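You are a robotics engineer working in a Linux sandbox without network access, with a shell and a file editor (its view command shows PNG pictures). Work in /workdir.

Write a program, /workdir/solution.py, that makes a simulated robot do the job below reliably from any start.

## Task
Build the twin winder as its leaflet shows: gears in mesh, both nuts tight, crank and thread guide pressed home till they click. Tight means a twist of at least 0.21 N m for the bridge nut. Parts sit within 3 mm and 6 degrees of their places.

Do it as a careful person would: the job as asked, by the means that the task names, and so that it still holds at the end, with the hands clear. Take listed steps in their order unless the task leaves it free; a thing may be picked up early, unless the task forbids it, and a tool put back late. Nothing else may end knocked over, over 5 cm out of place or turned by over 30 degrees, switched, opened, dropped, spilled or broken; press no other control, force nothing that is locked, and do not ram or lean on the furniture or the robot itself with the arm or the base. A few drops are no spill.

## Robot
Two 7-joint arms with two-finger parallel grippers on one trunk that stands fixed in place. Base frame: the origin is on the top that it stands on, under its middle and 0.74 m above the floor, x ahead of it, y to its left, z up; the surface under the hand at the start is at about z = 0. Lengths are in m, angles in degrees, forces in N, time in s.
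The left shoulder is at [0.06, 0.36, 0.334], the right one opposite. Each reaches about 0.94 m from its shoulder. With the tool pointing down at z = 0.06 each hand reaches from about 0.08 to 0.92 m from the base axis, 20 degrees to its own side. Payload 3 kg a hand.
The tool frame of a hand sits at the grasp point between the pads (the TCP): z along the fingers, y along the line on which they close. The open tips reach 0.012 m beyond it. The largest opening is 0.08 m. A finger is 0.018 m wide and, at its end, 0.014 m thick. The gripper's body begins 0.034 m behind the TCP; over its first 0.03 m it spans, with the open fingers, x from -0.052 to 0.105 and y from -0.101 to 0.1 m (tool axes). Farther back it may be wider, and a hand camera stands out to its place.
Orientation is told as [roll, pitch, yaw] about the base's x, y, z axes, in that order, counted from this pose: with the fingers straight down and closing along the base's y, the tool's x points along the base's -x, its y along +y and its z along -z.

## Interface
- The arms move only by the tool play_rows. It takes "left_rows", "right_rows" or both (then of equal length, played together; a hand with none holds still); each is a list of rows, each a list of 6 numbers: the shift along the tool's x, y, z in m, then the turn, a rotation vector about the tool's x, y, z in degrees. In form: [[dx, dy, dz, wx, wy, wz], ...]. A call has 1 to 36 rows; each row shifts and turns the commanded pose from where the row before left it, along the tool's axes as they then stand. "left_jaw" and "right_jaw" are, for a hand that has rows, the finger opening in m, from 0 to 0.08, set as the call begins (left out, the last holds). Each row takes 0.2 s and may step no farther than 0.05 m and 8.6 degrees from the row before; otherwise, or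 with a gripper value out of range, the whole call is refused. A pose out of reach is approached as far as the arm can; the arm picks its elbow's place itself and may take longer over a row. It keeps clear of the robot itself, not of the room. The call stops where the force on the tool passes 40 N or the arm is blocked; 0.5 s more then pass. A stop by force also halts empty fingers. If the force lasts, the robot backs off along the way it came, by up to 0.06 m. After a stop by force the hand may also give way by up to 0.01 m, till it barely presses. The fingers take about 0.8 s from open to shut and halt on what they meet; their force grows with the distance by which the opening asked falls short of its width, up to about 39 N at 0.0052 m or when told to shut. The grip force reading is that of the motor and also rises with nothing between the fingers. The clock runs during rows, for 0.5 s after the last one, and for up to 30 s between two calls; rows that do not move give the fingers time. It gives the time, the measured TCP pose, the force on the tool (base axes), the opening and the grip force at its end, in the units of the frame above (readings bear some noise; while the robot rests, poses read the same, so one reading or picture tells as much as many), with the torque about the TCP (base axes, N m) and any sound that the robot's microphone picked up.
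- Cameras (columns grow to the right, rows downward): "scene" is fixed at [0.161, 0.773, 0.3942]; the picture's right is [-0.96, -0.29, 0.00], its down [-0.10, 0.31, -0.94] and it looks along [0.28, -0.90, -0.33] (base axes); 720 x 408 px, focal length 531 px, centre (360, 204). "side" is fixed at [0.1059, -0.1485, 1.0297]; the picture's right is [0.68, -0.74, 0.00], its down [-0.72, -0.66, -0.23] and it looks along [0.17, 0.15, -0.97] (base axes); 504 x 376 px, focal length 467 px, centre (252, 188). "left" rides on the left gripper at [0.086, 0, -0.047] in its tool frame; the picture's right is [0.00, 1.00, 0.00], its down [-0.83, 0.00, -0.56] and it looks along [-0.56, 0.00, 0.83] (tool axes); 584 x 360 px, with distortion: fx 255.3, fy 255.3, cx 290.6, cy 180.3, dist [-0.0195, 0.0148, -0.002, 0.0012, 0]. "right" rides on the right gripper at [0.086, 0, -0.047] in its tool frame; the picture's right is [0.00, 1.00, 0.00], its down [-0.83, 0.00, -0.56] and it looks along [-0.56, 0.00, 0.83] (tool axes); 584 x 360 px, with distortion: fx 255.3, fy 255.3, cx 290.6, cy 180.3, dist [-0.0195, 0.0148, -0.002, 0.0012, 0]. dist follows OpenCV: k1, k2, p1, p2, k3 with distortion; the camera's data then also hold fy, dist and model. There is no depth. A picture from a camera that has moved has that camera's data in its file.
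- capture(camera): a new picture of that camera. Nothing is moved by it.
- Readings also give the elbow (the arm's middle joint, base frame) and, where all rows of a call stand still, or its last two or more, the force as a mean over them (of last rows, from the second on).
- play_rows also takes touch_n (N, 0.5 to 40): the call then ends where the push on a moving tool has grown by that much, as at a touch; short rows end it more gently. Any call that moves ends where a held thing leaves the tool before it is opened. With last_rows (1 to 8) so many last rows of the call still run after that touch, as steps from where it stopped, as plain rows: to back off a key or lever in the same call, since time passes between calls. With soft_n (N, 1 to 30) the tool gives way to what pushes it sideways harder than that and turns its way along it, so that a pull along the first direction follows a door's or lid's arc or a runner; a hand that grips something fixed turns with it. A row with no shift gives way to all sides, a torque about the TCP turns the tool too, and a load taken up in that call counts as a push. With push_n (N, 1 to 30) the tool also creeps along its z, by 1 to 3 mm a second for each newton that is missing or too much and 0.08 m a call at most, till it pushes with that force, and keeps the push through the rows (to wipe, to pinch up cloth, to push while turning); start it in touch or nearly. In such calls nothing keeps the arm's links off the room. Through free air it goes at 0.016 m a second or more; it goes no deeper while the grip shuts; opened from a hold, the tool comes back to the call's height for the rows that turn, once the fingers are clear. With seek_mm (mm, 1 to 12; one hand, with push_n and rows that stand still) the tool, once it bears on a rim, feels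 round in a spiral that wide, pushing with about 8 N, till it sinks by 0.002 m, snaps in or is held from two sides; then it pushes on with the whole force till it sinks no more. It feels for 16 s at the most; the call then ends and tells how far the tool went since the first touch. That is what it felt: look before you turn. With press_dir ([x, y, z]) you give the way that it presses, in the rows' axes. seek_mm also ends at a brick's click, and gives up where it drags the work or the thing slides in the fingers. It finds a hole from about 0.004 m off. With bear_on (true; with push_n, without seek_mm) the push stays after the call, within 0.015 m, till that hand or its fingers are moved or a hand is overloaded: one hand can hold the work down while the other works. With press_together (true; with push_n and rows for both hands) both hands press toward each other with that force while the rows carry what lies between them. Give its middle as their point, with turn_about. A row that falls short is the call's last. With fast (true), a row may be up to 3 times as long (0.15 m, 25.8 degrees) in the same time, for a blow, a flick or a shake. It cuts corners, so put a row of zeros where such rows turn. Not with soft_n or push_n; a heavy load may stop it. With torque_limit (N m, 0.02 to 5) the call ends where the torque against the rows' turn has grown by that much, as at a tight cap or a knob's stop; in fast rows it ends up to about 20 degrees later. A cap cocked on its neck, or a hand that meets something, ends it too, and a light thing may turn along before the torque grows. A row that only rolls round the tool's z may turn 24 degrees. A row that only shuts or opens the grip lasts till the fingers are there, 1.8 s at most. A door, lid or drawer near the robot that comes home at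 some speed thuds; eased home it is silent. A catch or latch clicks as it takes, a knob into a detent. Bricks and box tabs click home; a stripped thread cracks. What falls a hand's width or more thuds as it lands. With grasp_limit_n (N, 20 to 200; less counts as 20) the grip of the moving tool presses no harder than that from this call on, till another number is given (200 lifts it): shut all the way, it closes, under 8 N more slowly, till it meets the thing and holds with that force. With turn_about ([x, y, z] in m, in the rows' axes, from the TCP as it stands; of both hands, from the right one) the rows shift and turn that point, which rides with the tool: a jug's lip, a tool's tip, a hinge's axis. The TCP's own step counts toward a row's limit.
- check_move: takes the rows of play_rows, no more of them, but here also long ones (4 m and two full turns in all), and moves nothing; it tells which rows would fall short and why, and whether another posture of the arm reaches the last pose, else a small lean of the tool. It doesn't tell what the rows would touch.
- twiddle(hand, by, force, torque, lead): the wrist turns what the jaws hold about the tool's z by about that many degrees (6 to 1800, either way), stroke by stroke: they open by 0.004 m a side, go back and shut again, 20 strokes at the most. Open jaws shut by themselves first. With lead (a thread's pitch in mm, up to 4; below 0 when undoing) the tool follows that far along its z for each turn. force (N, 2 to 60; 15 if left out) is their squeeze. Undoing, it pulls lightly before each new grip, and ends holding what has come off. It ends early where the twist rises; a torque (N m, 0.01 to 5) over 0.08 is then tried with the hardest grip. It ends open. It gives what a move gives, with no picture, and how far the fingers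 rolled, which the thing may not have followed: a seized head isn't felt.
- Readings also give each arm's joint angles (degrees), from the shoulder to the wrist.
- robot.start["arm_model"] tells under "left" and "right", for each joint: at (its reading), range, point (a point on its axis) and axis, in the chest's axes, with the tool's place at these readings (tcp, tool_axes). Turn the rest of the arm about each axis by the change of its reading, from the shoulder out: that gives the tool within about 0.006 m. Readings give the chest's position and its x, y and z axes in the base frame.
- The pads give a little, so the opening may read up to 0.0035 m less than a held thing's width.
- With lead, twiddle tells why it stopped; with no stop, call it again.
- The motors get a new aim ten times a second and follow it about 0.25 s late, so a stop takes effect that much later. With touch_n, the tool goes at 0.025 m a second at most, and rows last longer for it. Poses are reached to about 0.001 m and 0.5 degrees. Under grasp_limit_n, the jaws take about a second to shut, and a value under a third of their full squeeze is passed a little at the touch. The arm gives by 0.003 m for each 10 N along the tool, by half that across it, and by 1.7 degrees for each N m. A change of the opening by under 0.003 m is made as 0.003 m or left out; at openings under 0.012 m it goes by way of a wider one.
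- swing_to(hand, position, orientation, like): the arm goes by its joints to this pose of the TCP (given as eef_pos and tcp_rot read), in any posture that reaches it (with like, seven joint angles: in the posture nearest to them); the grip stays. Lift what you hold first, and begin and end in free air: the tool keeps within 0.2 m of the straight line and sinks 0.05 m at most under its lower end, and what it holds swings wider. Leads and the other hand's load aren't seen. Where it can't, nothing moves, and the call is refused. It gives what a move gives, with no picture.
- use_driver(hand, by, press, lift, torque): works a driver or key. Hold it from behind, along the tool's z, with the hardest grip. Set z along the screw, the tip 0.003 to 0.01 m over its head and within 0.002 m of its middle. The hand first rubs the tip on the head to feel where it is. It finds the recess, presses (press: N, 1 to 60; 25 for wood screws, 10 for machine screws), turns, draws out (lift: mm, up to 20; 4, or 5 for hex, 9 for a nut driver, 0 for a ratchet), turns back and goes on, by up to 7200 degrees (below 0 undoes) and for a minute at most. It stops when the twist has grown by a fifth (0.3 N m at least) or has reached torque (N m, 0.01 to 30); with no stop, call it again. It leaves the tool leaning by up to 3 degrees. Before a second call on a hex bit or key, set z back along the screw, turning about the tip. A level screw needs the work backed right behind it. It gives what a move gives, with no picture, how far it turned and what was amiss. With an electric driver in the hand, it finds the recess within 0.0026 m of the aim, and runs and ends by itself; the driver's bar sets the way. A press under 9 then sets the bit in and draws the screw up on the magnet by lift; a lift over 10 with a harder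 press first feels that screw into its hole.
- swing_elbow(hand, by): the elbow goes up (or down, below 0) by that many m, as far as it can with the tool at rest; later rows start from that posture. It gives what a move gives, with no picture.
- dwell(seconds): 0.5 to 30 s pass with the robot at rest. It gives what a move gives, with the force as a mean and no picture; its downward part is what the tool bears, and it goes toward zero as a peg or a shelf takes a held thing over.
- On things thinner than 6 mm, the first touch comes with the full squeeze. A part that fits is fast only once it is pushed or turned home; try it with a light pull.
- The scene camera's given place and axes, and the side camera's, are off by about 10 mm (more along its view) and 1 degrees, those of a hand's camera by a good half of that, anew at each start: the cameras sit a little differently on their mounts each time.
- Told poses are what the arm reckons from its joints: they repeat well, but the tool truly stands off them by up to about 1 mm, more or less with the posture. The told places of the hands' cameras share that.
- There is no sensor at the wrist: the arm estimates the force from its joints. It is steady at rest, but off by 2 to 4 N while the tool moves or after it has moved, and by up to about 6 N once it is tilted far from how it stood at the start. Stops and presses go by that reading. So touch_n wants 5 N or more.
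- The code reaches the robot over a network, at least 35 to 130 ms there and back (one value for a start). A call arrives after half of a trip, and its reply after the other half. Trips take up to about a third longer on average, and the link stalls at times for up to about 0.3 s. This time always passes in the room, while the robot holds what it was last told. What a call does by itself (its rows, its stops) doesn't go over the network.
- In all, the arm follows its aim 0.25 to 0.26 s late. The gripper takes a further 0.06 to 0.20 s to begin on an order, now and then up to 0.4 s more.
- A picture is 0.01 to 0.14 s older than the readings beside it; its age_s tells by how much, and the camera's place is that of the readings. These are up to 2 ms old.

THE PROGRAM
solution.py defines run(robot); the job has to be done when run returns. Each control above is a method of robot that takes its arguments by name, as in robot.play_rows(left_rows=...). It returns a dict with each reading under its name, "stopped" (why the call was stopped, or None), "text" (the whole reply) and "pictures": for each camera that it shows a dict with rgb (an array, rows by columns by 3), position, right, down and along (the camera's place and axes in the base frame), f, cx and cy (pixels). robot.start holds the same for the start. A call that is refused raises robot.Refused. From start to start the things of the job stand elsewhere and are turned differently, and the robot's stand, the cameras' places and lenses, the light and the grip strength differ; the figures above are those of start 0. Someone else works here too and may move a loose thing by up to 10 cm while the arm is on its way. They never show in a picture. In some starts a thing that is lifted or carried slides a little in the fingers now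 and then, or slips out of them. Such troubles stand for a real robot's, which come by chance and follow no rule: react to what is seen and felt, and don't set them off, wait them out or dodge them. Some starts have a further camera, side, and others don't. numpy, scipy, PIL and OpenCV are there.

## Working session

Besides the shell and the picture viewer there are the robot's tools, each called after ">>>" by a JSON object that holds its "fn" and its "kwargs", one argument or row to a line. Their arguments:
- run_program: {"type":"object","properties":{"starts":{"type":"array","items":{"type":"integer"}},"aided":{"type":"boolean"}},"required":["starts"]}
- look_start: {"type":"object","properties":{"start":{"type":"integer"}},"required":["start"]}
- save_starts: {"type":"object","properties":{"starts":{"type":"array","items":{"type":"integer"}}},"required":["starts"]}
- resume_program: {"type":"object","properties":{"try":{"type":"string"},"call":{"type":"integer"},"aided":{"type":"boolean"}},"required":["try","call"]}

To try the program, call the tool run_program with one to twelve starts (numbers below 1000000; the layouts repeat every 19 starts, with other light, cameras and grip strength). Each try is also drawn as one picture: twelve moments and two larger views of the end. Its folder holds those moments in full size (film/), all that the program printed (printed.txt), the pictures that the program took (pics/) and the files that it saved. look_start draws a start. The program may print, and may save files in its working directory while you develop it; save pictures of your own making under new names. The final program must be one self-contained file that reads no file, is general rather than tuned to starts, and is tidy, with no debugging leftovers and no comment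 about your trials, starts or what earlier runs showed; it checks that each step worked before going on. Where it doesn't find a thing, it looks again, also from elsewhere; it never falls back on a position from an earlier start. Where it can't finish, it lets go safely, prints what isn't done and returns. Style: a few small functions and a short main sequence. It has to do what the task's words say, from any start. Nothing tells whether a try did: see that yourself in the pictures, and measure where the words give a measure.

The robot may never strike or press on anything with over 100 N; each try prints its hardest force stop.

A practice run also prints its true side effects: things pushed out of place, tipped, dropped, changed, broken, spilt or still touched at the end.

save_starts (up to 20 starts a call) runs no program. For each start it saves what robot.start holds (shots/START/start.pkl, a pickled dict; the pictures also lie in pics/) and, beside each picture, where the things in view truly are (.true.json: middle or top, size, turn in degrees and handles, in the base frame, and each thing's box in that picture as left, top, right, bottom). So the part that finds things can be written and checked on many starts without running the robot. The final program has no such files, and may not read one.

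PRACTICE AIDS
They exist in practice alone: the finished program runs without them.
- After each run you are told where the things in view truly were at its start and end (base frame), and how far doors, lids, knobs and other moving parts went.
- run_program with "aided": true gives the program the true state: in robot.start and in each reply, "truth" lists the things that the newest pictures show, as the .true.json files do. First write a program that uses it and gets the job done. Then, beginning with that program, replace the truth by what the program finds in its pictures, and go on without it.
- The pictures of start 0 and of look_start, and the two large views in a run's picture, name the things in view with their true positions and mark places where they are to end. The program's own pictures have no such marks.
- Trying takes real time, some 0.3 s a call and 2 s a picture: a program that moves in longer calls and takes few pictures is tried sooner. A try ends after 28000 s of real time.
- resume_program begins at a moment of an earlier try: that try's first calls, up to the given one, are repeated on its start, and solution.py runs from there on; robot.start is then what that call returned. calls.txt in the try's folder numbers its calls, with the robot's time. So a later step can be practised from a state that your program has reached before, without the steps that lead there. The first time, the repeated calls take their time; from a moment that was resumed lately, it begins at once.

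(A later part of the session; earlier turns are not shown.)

```bash
cd /workdir && sed -n '/def seeds/,$p' src/f_arm.py; cat src/g_robot.py src/h_bench.py
```

```text
    def seeds(self, targets):
        """A spread of postures that face the targets, as starting points for solve."""
        postures = np.array([[0, 10, 0, 130, 0, 40, 0], [0, 20, 0, 110, 70, 50, 0], [0, 20, 0, 110, -70, 50, 0],
                             *([0, lean, a, 155, b, 55, 0] for a in (-70, 70)
                               for lean, b in ((45, -1.2 * a), (-45, 1.2 * a)))], float)
        joints = np.tile(postures, (len(targets), 1))
        targets = np.repeat(targets, len(postures), 0)

        def bearing(poses):
            return np.degrees(np.arctan2(*(poses[:, 1::-1, 3] - self.points[0, 1::-1]).T))

        joints[:, 0] = wrapped((bearing(targets) - bearing(self.motions(joints)[:, 6] @ self.tool)) * self.axes[0, 2])
        rest = inv(self.motions(joints)[:, 6] @ self.tool) @ targets
        roll = np.degrees(np.arctan2(rest[:, 1, 0] - rest[:, 0, 1], rest[:, 0, 0] + rest[:, 1, 1]))
        middle = self.range[6].mean()
        joints[:, 6] = middle + wrapped(roll * (self.axes[6] @ self.tool[:3, 2]) - middle)
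        return np.clip(joints, *self.range.T).reshape(-1, len(postures), 7)

    def tools(self, joints):
        return self.motions(joints)[:, 6] @ self.tool

    def stages(self, start, end):
        """Postures between two, so close together that the tool goes nearly straight from one to the next."""
        way = self.tools(np.linspace(start, end, 13))[:, :3, 3]
        bulge = way - np.linspace(way[0], way[-1], 13)
        count = int(max(norm(bulge, axis=1).max() / 140, -bulge[:, 2].min() / 35) ** 0.5)
        return np.linspace(start, end, count + 2)[1:]

    def own_room(self, joints, furniture):
        """The least gap: from links to furniture, from wrist and hand to upper arm, from elbow to midline."""
        balls = self.balls(joints)
        gaps = [shape.distance(apply(inv(pose), balls[:, 7:])) - self.radii[7:] for shape, pose in furniture]
        gaps.append((norm(balls[:, 11:, None] - balls[:, None, :6], axis=-1) - self.radii[:6]).min(2) - self.radii[11:])
        gaps.append(PALM.distance(apply(inv(self.tools(joints)), balls[:, :6])) - self.radii[:6])
        gaps.append(balls[:, 7:9, 1] * np.sign(self.foot[1, 3]) - 55)
        return np.hstack(gaps).min(1)

    def shared_room(self, joints, other, other_joints):
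        """The least gap between this arm and the other one, but for that between the two hands."""
        mine, theirs = self.balls(joints), other.balls(other_joints)
        gaps = [(norm(mine[:, :, None] - theirs[:, None], axis=-1) - self.radii).min(2),
                PALM.distance(apply(inv(self.tools(joints)), theirs)),
                PALM.distance(apply(inv(other.tools(other_joints)), mine))]
        return (np.min(gaps, 0) - self.radii).min(1) - 14

# ---------------------------------------------------------------- driving one arm

REST = np.array([0, -8, 0, 143, 0, 50, 0])
# Bends of shoulder, elbow and wrist that hold the hand high over the table.
RAISED = ((-14, 129, 65), (12, 103, 65), (-30, 148, 55), (-25, 105, 75))


class Setback(Exception):
    """A step did not work out as planned."""


class Arm:
    """An arm's readings and moves. `aim` is the pose last commanded, `load` the part in its fingers."""

    def __init__(self, robot, side):
        self.robot, self.side = robot, side
        self.mount_error, self.told_error, self.heard = np.eye(4), np.eye(4), ""
        self.palette = self.load = self.in_hand = self.grasp = self.other = None
        self.knocks = 0
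        chest = shift(*np.multiply(robot.start["chest position"], 1000))
        chest[:3, :3] = Rotation.from_matrix(np.transpose(robot.start["chest axes"])).as_matrix()
        self.chain = Chain(robot.start["arm_model"][side], chest)
        self.outward = np.sign(self.chain.foot[1, 3])
        self.read(robot.start)

    def read(self, reply, aim=None):
        """Takes in a call's readings, and tells whether the call ran to its end."""
        self.reply, self.joints = reply, np.array(reply[f"{self.side}_joint angles"])
        self.gap = reply[f"{self.side}_finger_gap"] * 1000
        self.tool = shift(*np.multiply(reply[f"{self.side}_eef_pos"], 1000))
        self.tool[:3, :3] = Rotation.from_euler("xyz", reply[f"{self.side}_tcp_rot"], degrees=True).as_matrix()
        self.tool = self.told_error @ self.tool @ FLIP
        self.heard += str(reply.get("heard", ""))
        ended = not reply["stopped"] and "out of reach" not in reply["text"]
        self.aim = aim if ended and aim is not None else self.tool
        return ended

    def stopped_by(self, *causes):
        return any(cause in str(self.reply["stopped"]) for cause in causes)

    def lag(self):
        """What to add to an aim to make up for how far the tool falls short of it."""
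        return self.aim @ inv(self.tool)

    def turned(self, angle):
        """The tool's pose after a turn about the load's axis."""
        return self.tool @ self.in_hand @ turn(z=angle) @ inv(self.in_hand)

    def hand(self):
        return hand_at(self.tool, self.gap)

    def parked(self):
        return self.tool[1, 3] * self.outward > 480 and abs(self.joints - REST)[1:].max() < 10

    def rest(self, work=np.eye(4)):
        """A posture out of the other arm's way. Where that works near this shoulder, it faces right away."""
        x, y = (self.chain.foot - work)[:2, 3]
        if np.hypot(x, y) > 280 and self.parked():
            return self.joints
        bearing = 70 if np.hypot(x, y) > 280 else np.clip(np.degrees(np.arctan2(y * self.outward, x)) % 360, 70, 158)
        return np.r_[bearing * self.outward * round(self.chain.axes[0, 2]), REST[1:]]

    def move(self, *targets, step=11.0, jaw=None, wait=0, **options):
        """Goes from pose to pose, by at most `step` a row, then waits so many rows. Tells whether it arrived."""
        rows = []
        for start, end in itertools.pairwise([self.aim, *targets]):
            way = inv(start) @ end
            count = int(max(norm(way[:3, 3]) / step, norm(rotvec(way)) / min(8, 2 * step))) + 1
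            spin = rotvec(way) / count
            rows += [[*(turn(*-i * spin)[:3, :3] @ way[:3, 3] / count / 1000), *spin] for i in range(count)]
        rows = np.r_[rows, np.zeros((wait, 6))].tolist()
        if jaw is not None:
            options[f"{self.side}_jaw"] = float(np.clip(jaw, 0, 80)) / 1000
        if "push_n" in options:
            options["press_dir"] = (-self.aim[2, :3]).tolist()
        for at in range(0, len(rows), 36):
            reply = self.robot.play_rows(**{f"{self.side}_rows": rows[at:at + 36]}, **options)
            if not self.read(reply, None if "push_n" in options else targets[-1]):
                return False
        return True

    def swing(self, joints):
        """Goes to the posture by the joints, or else by rows along the same way. Tells whether it arrived."""
        tools = self.chain.tools(np.linspace(self.joints, joints, 13))
        angles = Rotation.from_matrix((tools[-1] @ FLIP)[:3, :3]).as_euler("xyz", degrees=True)
        try:
            reply = self.robot.swing_to(hand=self.side, position=(tools[-1, :3, 3] / 1000).tolist(),
                                        orientation=angles.tolist(), like=joints.tolist())
            self.read(reply, self.told_error @ tools[-1])
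        except self.robot.Refused:
            self.move(*self.told_error @ tools[1:]); log("  by rows", joints.round(), self.joints)
        if self.stopped_by("force", "blocked"):
            self.knocks += 1
            raise Setback(f"the {self.side} arm met something on its way")
        return norm((self.tool - tools[-1])[:3] * [50, 50, 50, 1]) < 8

    def view(self):
        view = View(self.robot.capture(camera=self.side)["pictures"][self.side], self)
        view.screens.append((fingers(round(self.gap)), self.tool))
        return view

# ---------------------------------------------------------------- the bench: what stands where, and how to get about


class Bench:
    """Both arms and all that is known about the things in front of them."""

    def __init__(self, robot):
        self.robot, self.arms = robot, [Arm(robot, side) for side in SIDES]
        self.arms[0].other, self.arms[1].other = self.arms[::-1]
        self.plate, self.parts = None, [Part(*step) for step in STEPS]

    def clicked(self):
        return any(sound in arm.heard for sound in ("click", "snap") for arm in self.arms)

    def furniture(self):
        room = [(TABLE, np.eye(4)), (BEYOND, shift(y=1150)), (BEYOND, shift(y=-1150)), *self.tall_things()]
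        return room if self.plate is None else [*room, (CLOTH, self.plate), (CORNER, self.plate)]

    def tall_things(self):
        body = [(TRUNK, np.eye(4)), *((FOOT, arm.chain.foot) for arm in self.arms)]
        return body if self.plate is None else [*body, (LEAFLET, self.plate @ LEAFLET_POSE)]

    def things(self, *but):
        kit = [] if self.plate is None else [(shape, self.plate) for shape in (MAT, HOLDERS, PLATE)]
        return kit + [(part.shape, part.pose) for part in self.parts if part.pose is not None and part not in but]

    def around(self, point, radius, *but):
        """What stands on the table or the mat within that radius of the point."""
        return [(shape, pose) for shape, pose in self.things(*but)[1:] + self.tall_things()
                if shape.distance(apply(inv(pose), point[None]))[0] < radius]

    def ground(self, points):
        """The height of the table, the mat or a holder under each point."""
        x, y, _ = np.moveaxis(apply(inv(self.plate), points), -1, 0)
        return np.max([high[2] * ((x > low[0]) & (x < high[0]) & (y > low[1]) & (y < high[1]))
                       for shape in (MAT, HOLDERS) for low, high in zip(shape.low, shape.high)], 0)

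    def room(self, arm, joints, other_joints):
        return np.minimum(arm.chain.own_room(joints, self.furniture()),
                          arm.chain.shared_room(joints, arm.other.chain, np.atleast_2d(other_joints)))

    def postures(self, arm, paths, other_joints):
        """For each path of tool poses: how awkward it is at best, and the posture at its start."""
        seeds = arm.chain.seeds(paths[:, -1])
        chosen, costs = [seeds.reshape(-1, 7)], []
        for poses in np.repeat(paths, seeds.shape[1], 0).swapaxes(0, 1)[::-1]:
            joints, reached = arm.chain.solve(poses, chosen[-1], *((9, 0) if costs else (22, 0.15)))
            room = self.room(arm, joints, other_joints)
            strain = (10 / arm.chain.margin(joints).min(1)) ** 2 + (10 / np.maximum(room, 1)) ** 2
            costs.append(np.where(reached & (room > 2), strain + abs(joints[:, [2, 4]]).sum(1) / 100, np.inf))
            chosen.append(joints)
        costs = np.max(costs, 0).reshape(seeds.shape[:2])
        best = np.arange(len(paths)), costs.argmin(1)
        return costs[best], chosen[-1].reshape(seeds.shape)[best]

    def gaps(self, arm, joints):
        """How much room the arm and its load have to spare in each of the postures."""
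        tools = arm.chain.tools(joints)
        moving = hand_at(tools, arm.gap) + ([(arm.load.shape, tools @ arm.in_hand)] if arm.load else [])
        standing = [*self.furniture(), (TABLE, shift(z=80)), *self.things(arm.load), *arm.other.hand()]
        return np.minimum(self.room(arm, joints, arm.other.joints), clearance(moving, standing) - 5)

    def routes(self, arm, goal):
        """The free ways to a posture, straight or by raised ones, the shortest first."""
        @functools.cache
        def is_free(start, end):
            count = 10 + int(abs(stops[end] - stops[start]).max() / 5)
            gaps = self.gaps(arm, np.linspace(stops[start], stops[end], count, endpoint=False))
            return (gaps > np.minimum(0, gaps[0] - 2 + np.arange(count))).all()

        straight = np.linspace(arm.joints, goal, 5)
        tools = arm.chain.tools(straight)
        tools[:, 2, 3] = 330
        raised = np.r_[arm.chain.solve(tools, straight, 6)[0],
                       [[joints[0] + joints[2], lean, 0, elbow, 0, wrist, joints[6]] for lean, elbow, wrist in RAISED
                        for joints in (*straight[::2], straight[2] * (np.arange(7) == 6))]]
        stops = np.vstack([arm.joints, raised[self.gaps(arm, raised) > 3], goal])
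        routes = [[0, *by, -1] for count in range(3) for by in itertools.permutations(range(1, len(stops) - 1), count)]
        for route in sorted(routes, key=lambda route: (norm(np.diff(stops[route], axis=0), axis=1) + 50).sum()):
            if all(is_free(*leg) for leg in sorted(itertools.pairwise(route), key=min)):
                yield np.vstack([arm.chain.stages(*leg) for leg in itertools.pairwise(stops[route])])

    def travel(self, arm, joints):
        for attempt in (1, 2, 4):
            routes = list(itertools.islice(self.routes(arm, joints), attempt))
            if abs(joints - arm.joints).max() < 1 or routes and all(map(arm.swing, routes[-1])):
                return
            log("NOWAY", arm.side, len(routes), arm.joints.round(), joints.round(), arm.other.joints.round())
        raise Setback(f"the {arm.side} arm found no way")

    def park(self, arm, work=np.eye(4)):
        """Clears the arm away from the place of work, after the other one if that stands in its way."""
        if next(self.routes(arm, arm.rest(work)), None) is None:
            self.travel(arm.other, arm.other.rest())
        self.travel(arm, arm.rest(work))

    def send(self, arm, joints, work):
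        self.park(arm.other, work)
        self.travel(arm, joints)

    def view(self, arm):
        view = arm.view()
        view.screens += self.tall_things() + arm.other.hand()
        return view

    def look(self, arm, point, distance, bearing, slant=34):
        """A view of the point, as nearly as can be towards that bearing and at that slant from straight down."""
        offsets = np.array(list(itertools.product(range(-180, 180, 20), (0, -15, 15), (0, 40, 100))))
        tools = np.array([shift(*point) @ turn(z=bearing + yaw) @ turn(y=34 - slant + pitch) @ FLIP
                          @ shift(*-CAMERA_AT - (distance + more) * CAMERA_ALONG) for yaw, pitch, more in offsets])
        standing = [*self.furniture(), (TABLE, shift(z=PARTS_TOP)), *arm.other.hand()]
        free = clearance(hand_at(tools, arm.gap), standing, 20) >= 20
        costs, joints = self.postures(arm, tools[:, None], arm.other.joints)
        costs = np.where(free, costs + norm(offsets / [40, 20, 60], axis=1), np.inf)
        if costs.min() == np.inf:
            raise Setback(f"the {arm.side} arm cannot look there")
        self.travel(arm, joints[costs.argmin()])
        return self.view(arm)
```

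```bash
cd /workdir && cat src/i_survey.py; cat src/m_main.py
```

```text
# ---------------------------------------------------------------- finding the plate and the parts


def blue_patch(view):
    """The mask of the largest blue area."""
    red, _, blue = cv2.split(view.log)
    blueness = blue - red - np.median(blue - red)
    mask = ndimage.binary_opening(blueness > 0.6 * np.percentile(blueness, 99), iterations=2)
    labels, _ = ndimage.label(mask)
    return ndimage.binary_fill_holes(labels == np.bincount(labels[mask], minlength=2)[1:].argmax() + 1)


def rough_plate(view):
    """Where the blue patch puts the plate, or None if it has not the plate's size."""
    points = view.on_level(np.argwhere(blue_patch(view).T), PLATE_TOP)
    centre, sides, angle = cv2.minAreaRect(points[:, :2].astype(np.float32))
    if np.allclose(sorted(sides), (120, 240), atol=40):
        return shift(*centre) @ turn(z=wrapped(angle + 90 * (sides[0] > sides[1]), 180))
    return None


def find_plate(bench):
    for (x, y), arm in itertools.product(((330, 0), (330, 200), (500, 0), (500, 200)), bench.arms):
        bench.park(arm.other)
        bench.plate = rough_plate(bench.look(arm, (x, y * arm.outward, 0), 450, -60 * arm.outward))
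        if bench.plate is not None:
            return
    raise Setback("the base plate is not to be seen")


def mat_colour(views, plate):
    points = np.array([(x, y, MAT_TOP) for x in range(-135, 150, 20) for y in range(-340, 350, 20)])
    points = apply(plate, points[HOLDERS.distance(points) > 15])
    colours = [sample(view.log, view.project(points)[None])[0][view.shows(points)] for view in views]
    return np.median(np.vstack(colours), 0)


def calibrate(bench, arm):
    """Learns from views of the plate how the arm's camera sits on its mount and how it shows colours."""
    def plate_as_seen(x, view):
        return view.told @ inv(view.told @ nudge(x[:6])) @ level @ nudge(x[6:])

    looks = ((-170, 250, 34), (-140, 230, 10), (-110, 330, 58), (-80, 240, 34), (-50, 230, 8), (-10, 320, 55),
             (25, 230, 12), (70, 250, 34))
    views = [bench.look(arm, bench.plate[:3, 3], distance, bearing * arm.outward, slant)
             for bearing, distance, slant in looks]
    level = shift(*bench.plate[:2, 3]) @ turn(z=yaw_of(bench.plate))
    patches = [view.blurred(np.dstack(3 * [blue_patch(view)]).astype(np.float32))
               for view in views if view.pose[2, 2] > -0.92]
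    spread = [5, 5, 15, 0.7, 0.7, 0.7, 20, 20, 1.5, 0.05, 0.05, 3]
    found = fit(PLATE, patches, plate_as_seen, spread, [40, 30, 20, 12, 8])
    found = fit(PLATE, views, plate_as_seen, spread, [10, 8, 6, 5, 4, 3, 3, 2, 2, 2], start=found)
    seen = level @ nudge(found[6:])
    if arm.other.palette is None:
        bench.plate = shift(*seen[:2, 3]) @ turn(z=yaw_of(seen))
    arm.mount_error, arm.told_error = nudge(found[:6]), shift(*(bench.plate - seen)[:3, 3])
    arm.palette = palette_for(mat_colour(views, bench.plate))
    arm.read(arm.reply)
    for view in views:
        view.correct(arm)
    return views


def tour(bench, arm):
    """Views of the table from all round, as far as this arm gives them."""
    views = []
    for x, y, bearing in ((-130, -100, -150), (-170, -250, -130), (60, -250, -70), (100, 0, -30), (110, 250, 10),
                          (20, 330, 90), (-60, 400, 170), (-150, 200, -170), (-60, 170, -100)):
        point = (bench.plate[0, 3] + x, bench.plate[1, 3] / 2 + y * arm.outward - 30, 0)
        with contextlib.suppress(Setback):
            views.append(bench.look(arm, point, 310, bearing * arm.outward))
    return views


def middle_of(shape, pose):
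    return apply(pose, shape.middle[None])[0]


def refit(shape, pose, views, reaches, screens):
    pivot = shift(*middle_of(shape, pose))
    spread = [4, 4, 0.3, 0.1, 0.1, 10] if tilt_of(pose) % 179 < 1.1 else [4, 4, 3, 15, 15, 15]
    found = fit(shape, views, lambda x, _: pivot @ nudge(x) @ inv(pivot) @ pose, spread, reaches, screens)
    return pivot @ nudge(found) @ inv(pivot) @ pose


def settle(shape, pose, views, screens):
    """A resting part's pose, refined on the pictures' edges, after its likeness."""
    if others := [pose @ turn(z=angle) for angle in shape.near_misses]:
        pose = max(pose, *others, key=lambda other: likeness(shape, other, views[:3], screens))
    pose = refit(shape, pose, views, [3, 2.5, 2, 1.5], screens)
    return likeness(shape, pose, views, screens), pose


def shake_down(shape, pose, views, screens, tries):
    """The best pose that the part settles to from this one and from some near it."""
    random, blurred = np.random.default_rng(0), [view.blurred() for view in views]
    best = settle(shape, pose, views, screens)
    for shake in random.normal(0, [2, 2, 1, 12, 12, 20], (tries, 6)) * (np.arange(tries) > 0)[:, None]:
        pivot = shift(*apply(best[1], shape.centre)[0])
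        pose = refit(shape.toothless, pivot @ nudge(shake) @ inv(pivot) @ best[1], blurred, [10, 8, 6, 4], screens)
        best = max(best, settle(shape, pose, views, screens), key=first)
        if not 0.35 < best[0] < 0.7:
            break
    return best


def turns_at(shape, tilt):
    """Sets of ways in which the shape may lie at this tilt, each set going once round the vertical."""
    yaws = range(0, 360 if tilt % 180 or shape.period > 90 else 1, 15 if shape.size < 100 else 4)
    rolls = range(0, 360 if tilt % 180 and shape.period > 90 else 1, 90)
    return [np.array([turn(z=yaw) @ turn(y=tilt) @ turn(z=roll) for yaw in yaws]) for roll in rolls]


def upturned(shape, pose, cloud):
    """The poses, none or one, in which a round part would rest with its wheel there but its ends swapped."""
    pose = pose @ shift(*shape.centre[0]) @ FLIP @ shift(*-shape.centre[0])
    rise = cloud.rise(apply(pose, shape.rims[:, :3]))
    return [shift(z=rise) @ pose] if abs(rise) < 6 and shape.period < 360 and not shape.reversible else []


def sightings(bench, shape, cloud, views, tilts):
    """For each lump of its paint that nothing known explains: how well the shape fits there, and its pose."""
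    for place in cloud.lumps(shape.paints[0], min(shape.radius[0], 25)):
        close, known = closest_views(views, place, 6), bench.around(place, 70)
        astray = MAT.distance(apply(inv(bench.plate), place[None]))[0] > 160 or place[2] > 72
        if astray or len(close) < 2 or bench.around(place, 2):
            continue
        guesses = [cloud.best_pose(shape, place, turns) for tilt in tilts for turns in turns_at(shape, tilt)]
        found = []
        for _, pose in sorted((guess for guess in guesses if guess[0] > 0.22), key=first)[-4:]:
            offsets = 1.5 * flat_grid(4 + int(min(shape.radius[0], 30) / 3.5))
            offsets[:, 2] = cloud.rise(apply(pose, shape.rims[:, :3]) + offsets[:, None])
            smooth = close if shape.toothless is shape else map(View.blurred, close)
            pose = best_shift(shape.toothless, pose, smooth, offsets, known)
            found += [shake_down(shape, start, close, known, 1 + 7 * any(tilts))
                      for start in (pose, *upturned(shape, pose, cloud))]
        if found:
            yield max(found, key=first)


def is_vacant(bench, shape, pose):
    return clearance([(shape, pose[None])], bench.things()[3:])[0] > -3 and not bench.around(middle_of(shape, pose), 0)


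def recognise(bench, views):
    """Finds the parts whose poses are not known: those that stand upright first, as most do."""
    cloud, found = PaintCloud(views, bench.ground), []
    for tilts, least in (([0], 0.6), ([25, 45, 70, 90, 105, 120, 145, 180], 0.48)):
        for shape in dict.fromkeys(part.shape for part in bench.parts if part.pose is None):
            found += [(*sighting, shape) for sighting in sightings(bench, shape, cloud, views, tilts)]
        for score, pose, shape in sorted(found, key=first, reverse=True):
            missing = [part for part in bench.parts if part.pose is None and part.shape is shape]
            if missing and score > least and is_vacant(bench, shape, pose):
                missing[0].pose = pose; missing[0].score = score
    return found


def survey(bench):
    find_plate(bench)
    views = []
    for arm in bench.arms:
        bench.park(arm.other)
        views += calibrate(bench, arm) + tour(bench, arm)
    bar = next(part for part in bench.parts if part.kind == "bar")
    sleepers = bench.plate @ shift(125, 0, 19)
    score, pose = settle(bar.shape, sleepers, closest_views(views, sleepers[:3, 3], 6), [])
    bar.pose = pose if score > 0.6 else None
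    recognise(bench, views)
    return views


def look_round(bench, point):
    """Views of the point from all sides, by the arm that is at work or else by the other."""
    views = []
    for arm in sorted(bench.arms, key=Arm.parked):
        if len(views) < 4:
            bench.park(arm.other, shift(*point))
            for bearing in range(-160, 180, 60):
                with contextlib.suppress(Setback):
                    views.append(bench.look(arm, point, 250, bearing * arm.outward, 28))
    return views

# ---------------------------------------------------------------- the job


def search_views(bench, part):
    """Sets of views: round where the part was last seen, and then of everything."""
    if part.last_seen is not None:
        yield look_round(bench, (*part.last_seen[:2, 3], MAT_TOP))
    views = look_round(bench, bench.plate[:3, 3])
    for arm in sorted(bench.arms, key=Arm.parked):
        bench.park(arm.other)
        views += tour(bench, arm)
    yield views


def search(bench, part, seat):
    """Finds a lost part, which may also have come to rest on its mate."""
    for views in search_views(bench, part):
        close, screens = closest_views(views, seat[:3, 3], 6), bench.things()
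        score, pose = settle(part.shape, on_mate(part, seat, close, screens), close, screens)
        log("on mate", round(score, 2), (pose - seat)[:3, 3], len(close))
        part.pose = pose if score > 0.5 and len(close) > 2 else None
        recognise(bench, views)
        if part.pose is not None:
            log("found", part.kind, P(part.pose), getattr(part, "score", 0))
            return
    raise Setback(f"the {part.kind} is not to be seen")


def seat_for(bench, part):
    """The part's place; a wheel is turned so that its teeth fall between those of the one before."""
    wheels = [other for other in bench.parts if other.fitted and "gear" in other.kind]
    if not wheels or "gear" not in part.kind:
        return bench.plate @ part.place
    teeth = (yaw_of(inv(bench.plate) @ wheels[-1].pose) - 90) / wheels[-1].shape.period
    return bench.plate @ part.place @ turn(z=part.shape.period * (0.5 - teeth) - 90)


def advance(bench, part, seat):
    """One go at the part. Tells whether it is home."""
    if part.pose is None:
        search(bench, part, seat)
    if height_over(part, seat) > part.fit.started:
        arm, landing = pick(bench, part, seat)
        if not landing.on_seat:
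            set_down(bench, arm, landing)
            return False
        insert(bench, arm, landing)
        release(arm)
    tight = part.kind != "nut" or tighten(bench, seat)
    if tight and (press(bench, part, seat) if part.fit.press else is_seen_home(bench, part, seat)):
        part.pose = shift(z=-height_over(part, seat)) @ part.pose
        return True
    part.lose(seat)
    raise Setback(f"the {part.kind} is not home")


def install(bench, part):
    seat = seat_for(bench, part)
    bench.arms[0].heard = bench.arms[1].heard = ""
    for _ in range(12):
        try:
            recover(bench)
            part.fitted = advance(bench, part, seat)
        except Setback as setback:
            print(f"Setback: {setback}."); log("SETBACK", setback)
        if part.fitted:
            checkpoint(bench, part.kind)
            return
        if sum(arm.knocks for arm in bench.arms) > 2:
            break
    raise Setback(f"the {part.kind} could not be fitted")


def run(robot):
    bench = Bench(robot)
    try:
        survey(bench)
        for part in bench.parts:
            install(bench, part)
        print("The winder is built.")
    except (Setback, robot.Refused) as trouble:
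        print(f"Stopped: {trouble}. Not done:", ", ".join(part.kind for part in bench.parts if not part.fitted))
    with contextlib.suppress(Setback, robot.Refused):
        recover(bench)
        for arm in bench.arms:
            bench.park(arm)
```

```bash
cd /workdir && cat src/j_plan.py src/k_hold.py
```

```text
# ---------------------------------------------------------------- choosing how to hold a part and where to take it

HOVER, STANDOFF = 175, 38
# How far the pads may lie above a hold, beside it and askew: in a firm grip, and in one just fit to shift a part.
FIRM = ((0, 0, 0), (2.7, 0, 0), (5, 0, 0), (6.5, 0, 0))
SCANT = tuple(itertools.product((1, 5, 8.5, 11.5), (0, -5, 5, -10, 10), (0, -7, 7)))
# Frames whose y axes are the ways in which the fingers may close on a part.
ROUND = [turn(z=spin) for spin in range(0, 360, 15)]
ENDS = [turn(x=90), turn(x=-90)]
ALONG_X = [turn(z=90), turn(z=-90)]
# Where a part can be held: the pads' middle, the width there and the ways to close. The first is best to seat it.
HOLDS = {"bush": [(0, 0, 18, 16, ROUND), (0, 0, 0, 16, ROUND), (0, 0, 9, 18, ENDS)],
         "big gear": [(0, 0, 49, 8, ROUND), (0, 0, 62, 8, ROUND), (0, 0, 20, 61, ROUND), (0, 0, 3, 8, ROUND)],
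         "spindle gear": [(0, 0, 36, 15, ROUND), (0, 0, 48, 8, ROUND), (0, 0, 15, 26, ROUND), (0, 0, 3, 8, ROUND)],
         "idler gear": [(0, 0, 36, 15, ROUND), (0, 0, 49, 8, ROUND), (0, 0, 19, 38, ROUND), (0, 0, 3, 8, ROUND)],
         "spacer": [(0, 0, 27, 18, ROUND), (0, 0, 5, 18, ROUND), (0, 0, 16, 32, ENDS)],
         "bar": [(0, y, 7, 32, [turn(y=roll) @ way for roll in (0, -13, 13, -17, 17, -22, 22) for way in ALONG_X])
                 for y in (-20, 20, -25, 25, -15, 15, -10, 10, -30, 30, 0)],
         "nut": [(0, 0, 13, 29.4, ROUND), (0, 0, 5, 29.4, ROUND), (0, 0, 7, 14, ENDS)],
         "guide": [(0, 0, 43.5, 18, ROUND), (0, 0, 52, 18, ROUND), (0, 0, 17, 10, ROUND), (0, 0, 1, 10, ROUND),
                   (0, 0, 26, 52, ENDS)],
         "crank": [(0, 0, 10.5, 20, ROUND), (13.7, 0, 11, 47.3, ALONG_X), (30, 0, 21, 14.6, ROUND),
                   (31, 0, 13.5, 27, ENDS), (0, 0, 5.5, 11, ENDS)],
         **{f"{colour} reel": [(0, 0, 38, 31, ROUND), (0, 0, 10, 31, ROUND), (0, 0, 24, 48, ENDS)]
            for colour in COLOURS},
         **{f"{colour} bobbin": [(0, 0, 11, 25, ROUND), (0, 0, 2, 25, ROUND), (0, 0, 6.5, 13, ENDS)]
            for colour in COLOURS}}


@dataclass(eq=False)
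class Grasp:
    """The tool's pose in the part's frame, the width held, the opening to come in with and the hold's rank."""
    tool: np.ndarray
    width: float
    opening: float = 0.0
    cost: float = 0.0
    rank: int = 0

    def alike(self, part):
        """A key shared by the grasps that differ only by a turn of a round part."""
        return (self.width, *self.tool[2].round(1)) if part.shape.period < 90 else self


def hovering(tools):
    tools = tools.copy()
    tools[..., 2, 3] = np.maximum(tools[..., 2, 3], HOVER)
    return tools


def spun(pose, period=15.0):
    """The pose, turned all the way round the vertical through it."""
    pivot = shift(*pose[:3, 3])
    return np.array([pivot @ turn(z=spin) for spin in np.arange(0, 359, period)]) @ inv(pivot) @ pose


def slant_cost(tools):
    return ((180 - tilt_of(tools)) / 35) ** 2 + (3 * tools[..., 2, 1]) ** 2


def tightness(bench, tools, opening, *but):
    """How awkward it is for the hand to be at each of the poses, for lack of room."""
    room, raised = clearance(hand_at(np.r_[tools, shift(z=5) @ tools], opening),
                             bench.things(*but) + bench.furniture(), 6.0).reshape(2, -1)
    return np.where(np.minimum(room, raised) > 0.8, (6 - raised) ** 2 / 10, np.inf)


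def strain(bench, arm, tools, standoff=0):
    """How awkward it is for the arm to come down to each of the poses, and its postures above them."""
    paths = np.stack([hovering(tools @ shift(z=-standoff)), tools], 1)
    return bench.postures(arm, paths, arm.other.rest(tools[0]))


def bite(shape, grips, width):
    """The area over which the shape meets the pad that has less of it."""
    pads = [flat_grid(4)[:, [0, 2, 1]] * 2 + [0, side * (width / 2 - 2), 3] for side in (1, -1)]
    return 4 * np.min([(shape.distance(apply(grips, pad)) < 0).sum(1) for pad in pads], 0)


def grips_on(part, pose, hold, count=500, offsets=FIRM):
    """The best ways to take that hold of the part from above while it has this pose, and their costs."""
    (*point, width, ways), up = hold, pose[2, :3]
    ways = turn(z=np.degrees(np.arctan2(up[1], up[0])) * (ways is ROUND)) @ ways
    turns = np.vstack([ways @ turn(y=lean) @ FLIP @ shift(z=-3) for lean in np.arange(-180, 180, 7.5)])
    turns = turns[(tilt_of(pose @ turns) > 125) & (slant_cost(pose @ turns) < 3.5)]
    grips = np.vstack([shift(*point + rise * up) @ turns @ shift(aside) @ turn(x=skew)
                       for rise, aside, skew in offsets])
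    area = bite(part.shape, grips, width)
    off = np.repeat(norm(offsets, axis=1), len(turns))
    costs = np.minimum((off / 5.5) ** 4, off / 2) + (35 / (area + 1)) ** 2 + slant_cost(pose @ grips)
    costs[(area < 24) | (clearance(hand_at(grips, width + 5), [(part.shape, np.eye(4))], 1.0) < 0.5)] = np.inf
    order = np.argsort(costs)[:min(np.isfinite(costs).sum(), count)]
    return grips[order], costs[order]


def grasps_of(bench, part, count, offsets=FIRM):
    """Those of the best so many grasps of each hold for which there is room round the part."""
    for rank, hold in enumerate(HOLDS[part.kind]):
        grips, costs = grips_on(part, part.pose, hold, count, offsets)
        for at in range(0, len(grips), 100):
            some, width = slice(at, at + 100), hold[3]
            poses = part.pose @ np.r_[grips[some], grips[some] @ shift(z=-STANDOFF)]
            wide, narrow = (tightness(bench, poses, width + spare, part).reshape(2, -1).max(0) + costs[some] + 7 / spare
                            for spare in (14, 7))
            yield from (Grasp(grip, width, width + (14 if a < b else 7), min(a, b), rank)
                        for grip, a, b in zip(grips[some], wide, narrow) if b < np.inf)


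class Landing:
    """Setting a part down in one of some poses, which differ by level shifts and turns only."""

    def __init__(self, bench, part, poses, costs=0.0, on_seat=False):
        self.bench, self.part, self.poses, self.costs, self.on_seat = bench, part, poses, costs, on_seat
        self.known = {}

    def rough_cost(self, grasp):
        slant = slant_cost(self.poses[0] @ grasp.tool)
        return slant * max(4, 2.5 * slant) + 1.5 * min(grasp.rank, 2) ** 2 if self.on_seat else slant + 14

    def cost(self, arm, grasp):
        key = arm, grasp.alike(self.part) if self.on_seat else grasp
            self.known[key] = self.plan(arm, grasp)[0]

    def plan(self, arm, grasp):
        """The cost of the best pose for the part so held, that pose and the arm's posture above it."""
        tools = self.poses @ grasp.tool
        costs = self.costs + tightness(self.bench, shift(z=1) @ tools, grasp.width + 7, self.part)
        others = [] if self.on_seat else self.bench.things(self.part)
        room = clearance([(self.part.shape, shift(z=4) @ self.poses)], others)
        free = np.flatnonzero((costs < np.inf) & (room > 2))
        if not len(free):
            return np.inf, None, None
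        strains, joints = strain(self.bench, arm, tools[free])
        best = np.argmin(costs[free] + strains)
        return costs[free[best]] + strains[best], self.poses[free[best]], joints[best]


class Handover:
    """Passing a part to the other hand, which takes it from the top for a landing."""

    def __init__(self, landing):
        self.landing, self.part, self.known = landing, landing.part, {}
        hold = HOLDS[self.part.kind][0]
        self.grips, costs = grips_on(self.part, landing.poses[0], hold)
        self.takes = [Grasp(grip, hold[3], hold[3] + 10, cost) for grip, cost in zip(self.grips, costs)]
        self.costs = costs + [landing.rough_cost(take) for take in self.takes]

    def rough_cost(self, grasp):
        """The giving hand has to leave the top free."""
        top = inv(grasp.tool) @ self.grips[0]
        return 2 + 20 * max(0, top[2, 2] - 0.2) + 0.3 * max(0, 22 - norm(top[:3, 3]))

    def cost(self, arm, grasp):
        key = arm, grasp.alike(self.part)
            self.known[key] = min([cost for cost, _ in self.choices(arm, grasp, 2)], default=np.inf)

    def choices(self, arm, grasp, count):
        """The best grasps for the other hand, after their costs."""
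        path = np.vstack([self.grips @ shift(z=-back) for back in (0, 25)])
        giver = hand_at(grasp.tool, grasp.width + 7) + hand_at(grasp.tool @ shift(z=-20), grasp.width + 7)
        room = clearance(hand_at(path, self.takes[0].opening), giver, 9.0).reshape(2, -1).min(0)
        room = np.minimum(room, clearance(hand_at(self.grips, self.takes[0].width)[1:], giver, 9.0))
        costs = np.where(room > 3, self.costs + (9 - room) ** 2 / 20, np.inf)
        return [(costs[i] + self.landing.cost(arm.other, self.takes[i]), self.takes[i])
                for i in np.argsort(costs)[:count] if costs[i] < np.inf]

    def plan(self, arm, grasp):
        """The cost of the best meeting, the other hand's grasp, and both arms' postures before it closes in."""
        meetings = [(cost + effort, take, *postures) for cost, take in self.choices(arm, grasp, 8)
                    for effort, *postures in [plan_meeting(self.landing.bench, arm, grasp.tool, take.tool)]]
        return min(meetings, key=first, default=(np.inf, None, None, None))


def plan_meeting(bench, arm, giving, taking):
    """How awkward it is for the hands to meet over the plate, each from its own side, and the arms' postures."""
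    across = unit(taking[:3, 2] - giving[:3, 2]) * arm.outward
    between = shift(*giving[:3, 3])
    between[:3, :3] = Rotation.align_vectors([across], [[0, 1, 0]])[0].as_matrix()
    poses = np.array([shift(bench.plate[0, 3], 0, 215) @ turn(z=yaw) @ turn(y=roll) @ inv(between)
                      for yaw in (0, -25, 25) for roll in range(0, 360, 20)])
    standing = [*bench.furniture(), (TABLE, shift(z=PARTS_TOP))]
    poses = poses[clearance(hand_at(poses @ giving, 60) + hand_at(poses @ taking, 60), standing, 20.0) >= 20]
    if not len(poses):
        return np.inf, None, None
    paths = poses[:, None] @ taking @ [shift(z=-2 * STANDOFF), np.eye(4)]
    (mine, joints), (theirs, other_joints) = (bench.postures(hand, path, hand.other.rest())
                                              for hand, path in ((arm, poses[:, None] @ giving), (arm.other, paths)))
    closest, _ = arm.other.chain.solve(paths[:, 1], other_joints, 6)
    costs = np.where(arm.chain.shared_room(joints, arm.other.chain, closest) > 3, mine + theirs, np.inf)
    return costs.min(), joints[costs.argmin()], other_joints[costs.argmin()]


def seat_landings(bench, part, seat):
    """The part on its seat, in all the ways that look the same."""
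    ends = [np.eye(4)] + part.shape.reversible * [shift(*part.shape.middle) @ FLIP @ shift(*-part.shape.middle)]
    return [Landing(bench, part, spun(seat, part.shape.period or 15) @ end, on_seat=True) for end in ends]


def mat_landings(bench, part, pose):
    """The part, resting as in this pose, on the roomiest spot of the mat on either side of the plate."""
    resting = shift(*-middle_of(part.shape, pose)[:2], MAT_TOP - apply(pose, part.shape.rims[:, :3])[:, 2].min()) @ pose
    for side in (1, -1):
        spots = apply(bench.plate, np.mgrid[-110:100:15, :320:15, 22:23].reshape(3, -1).T * [1, side, 1])
        room = np.min([shape.distance(apply(inv(at), spots)) for shape, at in bench.things(part)[1:]], 0)
        spot = spots[np.argmax(np.minimum(room, 70) - abs(spots[:, 1]) / 50 - abs(spots[:, 0] - 330) / 8)]
        poses = spun(shift(*spot[:2])) @ resting
        yield Landing(bench, part, poses, 8.0 * (norm((poses - pose)[:, :3, 2:] * [100, 1], axis=(1, 2)) < 70))


def repetition(part, arm, grasp):
    """The cost of taking hold much as in a try that came to nothing."""
    ways = [inv(tool) @ part.pose @ grasp.tool for hand, tool in part.tried if hand is arm]
    return sum(max(0, 4 - norm(rotvec(way)) / 15) for way in ways if norm(way[:3, 3]) < 20)


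def best_pick(bench, part, goals, count, offsets=FIRM):
    """The cost, arm, grasp and first posture of the best way to bring the part to one of the goals, and that goal."""
    options = sorted(((grasp.cost + goal.rough_cost(grasp), grasp, goal)
                      for grasp in grasps_of(bench, part, count, offsets) for goal in goals), key=first)
    best, efforts = (45,), {}
    while options and options[0][0] + 1 < best[0]:
        batch, options = options[:40], options[40:]
        if new := [grasp for _, grasp, _ in batch if grasp not in efforts]:
            tools = part.pose @ np.array([grasp.tool for grasp in new])
            efforts.update(zip(new, zip(*(zip(*strain(bench, arm, tools, STANDOFF)) for arm in bench.arms))))
        plans = [(cost + effort + 0.5 * arm.parked() + repetition(part, arm, grasp), arm, grasp, joints, goal)
                 for cost, grasp, goal in batch for arm, (effort, joints) in zip(bench.arms, efforts[grasp])]
        for cost, arm, grasp, joints, goal in sorted(plans, key=first):
            if cost + 0.3 < best[0] and len(goal.known) < count / 10:
                best = min(best, (cost + goal.cost(arm, grasp), arm, grasp, joints, goal), key=first)
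    return best


def plan_pick(bench, part, seat):
    """The next move: of the part to its seat or to a handier place, or else of a neighbour out of its way."""
    landings = seat_landings(bench, part, seat)
    goals = [*landings, *map(Handover, landings), *mat_landings(bench, part, part.pose)]
    cost, *plan = best_pick(bench, part, goals, 400)
    if cost > 8:
        cost, *plan = best_pick(bench, part, goals, 1500)
    loose = [(norm((other.pose - part.pose)[:3, 3]), other)
             for other in bench.parts if not other.fitted and other.pose is not None]
    for distance, other in sorted(loose, key=first):
        if not plan and distance < 100:
            goals = [*mat_landings(bench, other, other.pose)]
            part, (cost, *plan) = other, best_pick(bench, other, goals, *((1000, FIRM) if distance else (10000, SCANT)))
    best=(cost,*plan); plan and log("plan", part.kind, part.pose[:3,3].round(), int(tilt_of(part.pose)), 'air' if isinstance(best[4], Handover) else 'seat' if best[4].on_seat else 'mat', 0, round(best[0], 1), best[1].side, 'slant', int(180-tilt_of(part.pose@best[2].tool)), int(180-tilt_of(getattr(best[4],'landing',best[4]).poses[0]@best[2].tool)), 'at', best[2].tool[:3,3].round(), int(best[2].opening), best[3].astype(int))
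    return (part, *plan) if plan else None

# ---------------------------------------------------------------- getting a part into the hand


def locate(bench, part, views):
    """Refines the part's pose in new views, and forgets it if they don't show the part there."""
    screens = bench.around(part.pose[:3, 3], 120, part)
    guesses = [part.pose, best_shift(part.shape, part.pose, views, 1.5 * flat_grid(7), screens)]
    score, pose = max((settle(part.shape, guess, views, screens) for guess in guesses), key=first)
    log("  locate", round(score, 2), middle_of(part.shape, pose) - middle_of(part.shape, part.pose), rotvec(inv(part.pose) @ pose))
    shot(bench, views[-1], [(part.shape, pose)], screens)
    lenient = len(part.tried) > 2 or any(arm.load for arm in bench.arms)
    part.last_seen, part.pose = part.pose, pose if score > (0.35 if lenient else 0.5) else None
    if part.pose is None:
        raise Setback(f"the {part.kind} is not where it was")


def check_hold(arm):
    part = arm.load
    if arm.gap < 2.5:
        arm.load = None
        part.lose(arm.tool)
    if arm.gap < arm.grasp.width - 4.5:
        raise Setback(f"the {part.kind} has slipped")


def take(bench, arm, part, grasp, views=()):
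    """From some way off: looks, comes in and closes the fingers on the part."""
    views = [*views, bench.view(arm)]
    arm.move(part.pose @ grasp.tool @ shift(z=-STANDOFF), jaw=grasp.opening)
    locate(bench, part, [*views, bench.view(arm)])
    tool = part.pose @ grasp.tool
    if norm(rotvec(inv(arm.tool) @ tool)) > 25:
        raise Setback(f"the {part.kind} lies another way round")
    if clearance(hand_at(tool[None], grasp.opening), bench.things(part) + arm.other.hand())[0] < -1.5:
        raise Setback(f"there is no room for the fingers at the {part.kind}")
    arm.move(tool @ shift(z=8 - STANDOFF), tool, step=5, touch_n=9)
    if norm((arm.tool - tool)[:3, 3]) > 3:
        part.pose = None
        raise Setback(f"the fingers did not get round the {part.kind}")
    arm.move(arm.aim, jaw=0, wait=2)
    if not -4.5 < arm.gap - grasp.width < 4.5:
        arm.move(arm.aim, jaw=grasp.opening, wait=2)
        part.lose(tool)
        raise Setback(f"the fingers did not close on the {part.kind}")
    arm.load, arm.grasp, arm.in_hand = part, grasp, inv(arm.tool) @ part.pose


def withdraw(arm):
    back = arm.tool @ shift(z=-55)
    arm.move(back, hovering(back), step=20)


def release(arm):
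    arm.load = None
    arm.move(arm.aim, jaw=arm.grasp.width + 7)
    withdraw(arm)


def sight_load(arm, view, felt=False):
    """Learns how the part sits in the fingers. One view tells its height poorly, so a height that was felt stays."""
    def slid(x, _=None):
        return arm.tool @ nudge(x) @ arm.in_hand

    def sunk(depth):
        start = np.r_[-depth * arm.tool[2, :3], 0, 0, 0]
        x = start + fit(shape, [view], lambda x, _: slid(start + x), [3, 3, 3, 1, 3, 3], [6, 4, 3, 2, 2])
        return likeness(shape, slid(x), [view]) - 0.05 * bool(depth), x

    shape = arm.load.shape
    keep(arm, view)
    if arm.load.kind == "guide":  # It swings easily between the pads, and its bare tip hardly shows.
        found = fit(shape, [view], slid, [3, 3, 0.2, 0.5, 8, 3], [4, 3, 2, 2, 2, 2])
    else:
        _, found = max(map(sunk, (0, -3, 3) if felt else (0, 3, 6)), key=first)
        log("  free", found)
        if felt or found[2] < 1:
            found = fit(shape, [view], slid, [3, 3, 0.1, 0.5, 2, 3], [3, 2, 2], start=found)
    arm.in_hand = nudge(found) @ arm.in_hand
    log("  hand", found, round(likeness(shape, arm.tool @ arm.in_hand, [view]), 2))


def hand_over(bench, giver, handover):
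    part, taker = giver.load, giver.other
    sight_load(giver, bench.view(giver))
    cost, grasp, giving, taking = handover.plan(giver, Grasp(inv(giver.in_hand), giver.grasp.width))
    if cost == np.inf:
        raise Setback(f"the {part.kind} cannot be handed over")
    bench.travel(giver, giving)
    check_hold(giver)
    part.pose = giver.tool @ giver.in_hand
    bench.travel(taker, taking)
    take(bench, taker, part, grasp, [bench.view(giver)])
    release(giver)
    bench.park(giver)
    part.pose = None


def carry(bench, arm, landing):
    """Takes the load to above the landing, and tells the pose that it is to have there."""
    cost, pose, joints = landing.plan(arm, arm.grasp)
    if cost == np.inf:
        raise Setback(f"there is no room to set the {arm.load.kind} down")
    bench.send(arm, joints, pose)
    return pose


def set_down(bench, arm, landing):
    part = arm.load
    tool = carry(bench, arm, landing) @ inv(arm.in_hand)
    arm.move(shift(z=45) @ tool)
    arm.move(shift(z=-5) @ tool, step=3, touch_n=5)
    if (arm.tool - tool)[2, 3] > 25:
        raise Setback(f"the {part.kind} did not get down to the mat")
    part.lose(arm.tool)
    release(arm)
    recognise(bench, look_round(bench, part.last_seen[:3, 3]))


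def come_over(bench, tools, opening):
    """Brings a hand to a little above the handiest of these poses. Tells the arm and that pose."""
    cramped = tightness(bench, shift(z=4) @ tools, opening + 3)
    cost, arm, tool, joints = min(((cost + effort + 2 * arm.parked(), arm, tool, joints) for arm in bench.arms
                                   for cost, tool, effort, joints in zip(cramped, tools, *strain(bench, arm, tools))),
                                  key=first)
    if cost == np.inf:
        raise Setback("neither hand gets over the place")
    bench.send(arm, joints, tool)
    arm.move(shift(z=14) @ tool, jaw=opening)
    return arm, tool


def shove(bench, part):
    """Slides a part that no hand gets round a little way, to where there is more room."""
    middle, points = middle_of(part.shape, part.pose), apply(part.pose, part.shape.rims[:, :3])
    ways = spun(shift(*middle[:2], points[:, 2].min() + 15) @ turn(z=yaw_of(bench.plate)), 90)
    ends = [(part.shape, ways @ shift(16, 0, 4) @ inv(ways) @ part.pose)]
    room = clearance(ends, bench.tall_things(), 80.0) + 20 * clearance(ends, bench.things(part), 2.0)
    for way in ways[np.argsort(-room)[:3]]:
        behind = way @ shift(apply(inv(way), points)[:, 0].min() - 13)
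        tools = np.vstack([behind @ turn(y=lean) @ spun(FLIP, 180) for lean in (0, 12, 24)])
        with contextlib.suppress(Setback):
            arm, tool = come_over(bench, tools, part.shape.size / 2)
            arm.move(tool, shift(*20 * way[:3, 0]) @ tool, step=3, touch_n=9)
            withdraw(arm)
            break
    part.lose(part.pose)


def pick(bench, part, seat):
    """Gets the part, or what is in its way, into a hand. Tells which arm has it and for what landing."""
    plan = plan_pick(bench, part, seat)
    if plan is None:
        shove(bench, part)
        raise Setback(f"no hand gets round the {part.kind}")
    part, arm, grasp, joints, goal = plan
    part.tried.append((arm, part.pose @ grasp.tool))
    bench.send(arm, joints, part.pose)
    take(bench, arm, part, grasp)
    part.pose = None
    arm.move(hovering(arm.aim), step=20)
    check_hold(arm)
    if isinstance(goal, Handover):
        hand_over(bench, arm, goal)
        return arm.other, goal.landing
    return arm, goal


def recover(bench):
    """Brings the hands clear and lays down what they hold."""
    for arm in sorted(bench.arms, key=lambda arm: arm.load is not None):
        if arm.load:
            arm.load.pose = None
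            arm.move(hovering(arm.tool), step=10)
            upright, as_held = (min(mat_landings(bench, arm.load, pose), key=lambda spot: spot.cost(arm, arm.grasp))
                                for pose in (np.eye(4), FLIP @ inv(arm.grasp.tool)))
            set_down(bench, arm, upright if upright.cost(arm, arm.grasp) < np.inf else as_held)
        elif arm.tool[2, 3] < HOVER - 10 or norm((arm.tool - arm.other.tool)[:3, 3]) < 100:
            withdraw(arm)
```

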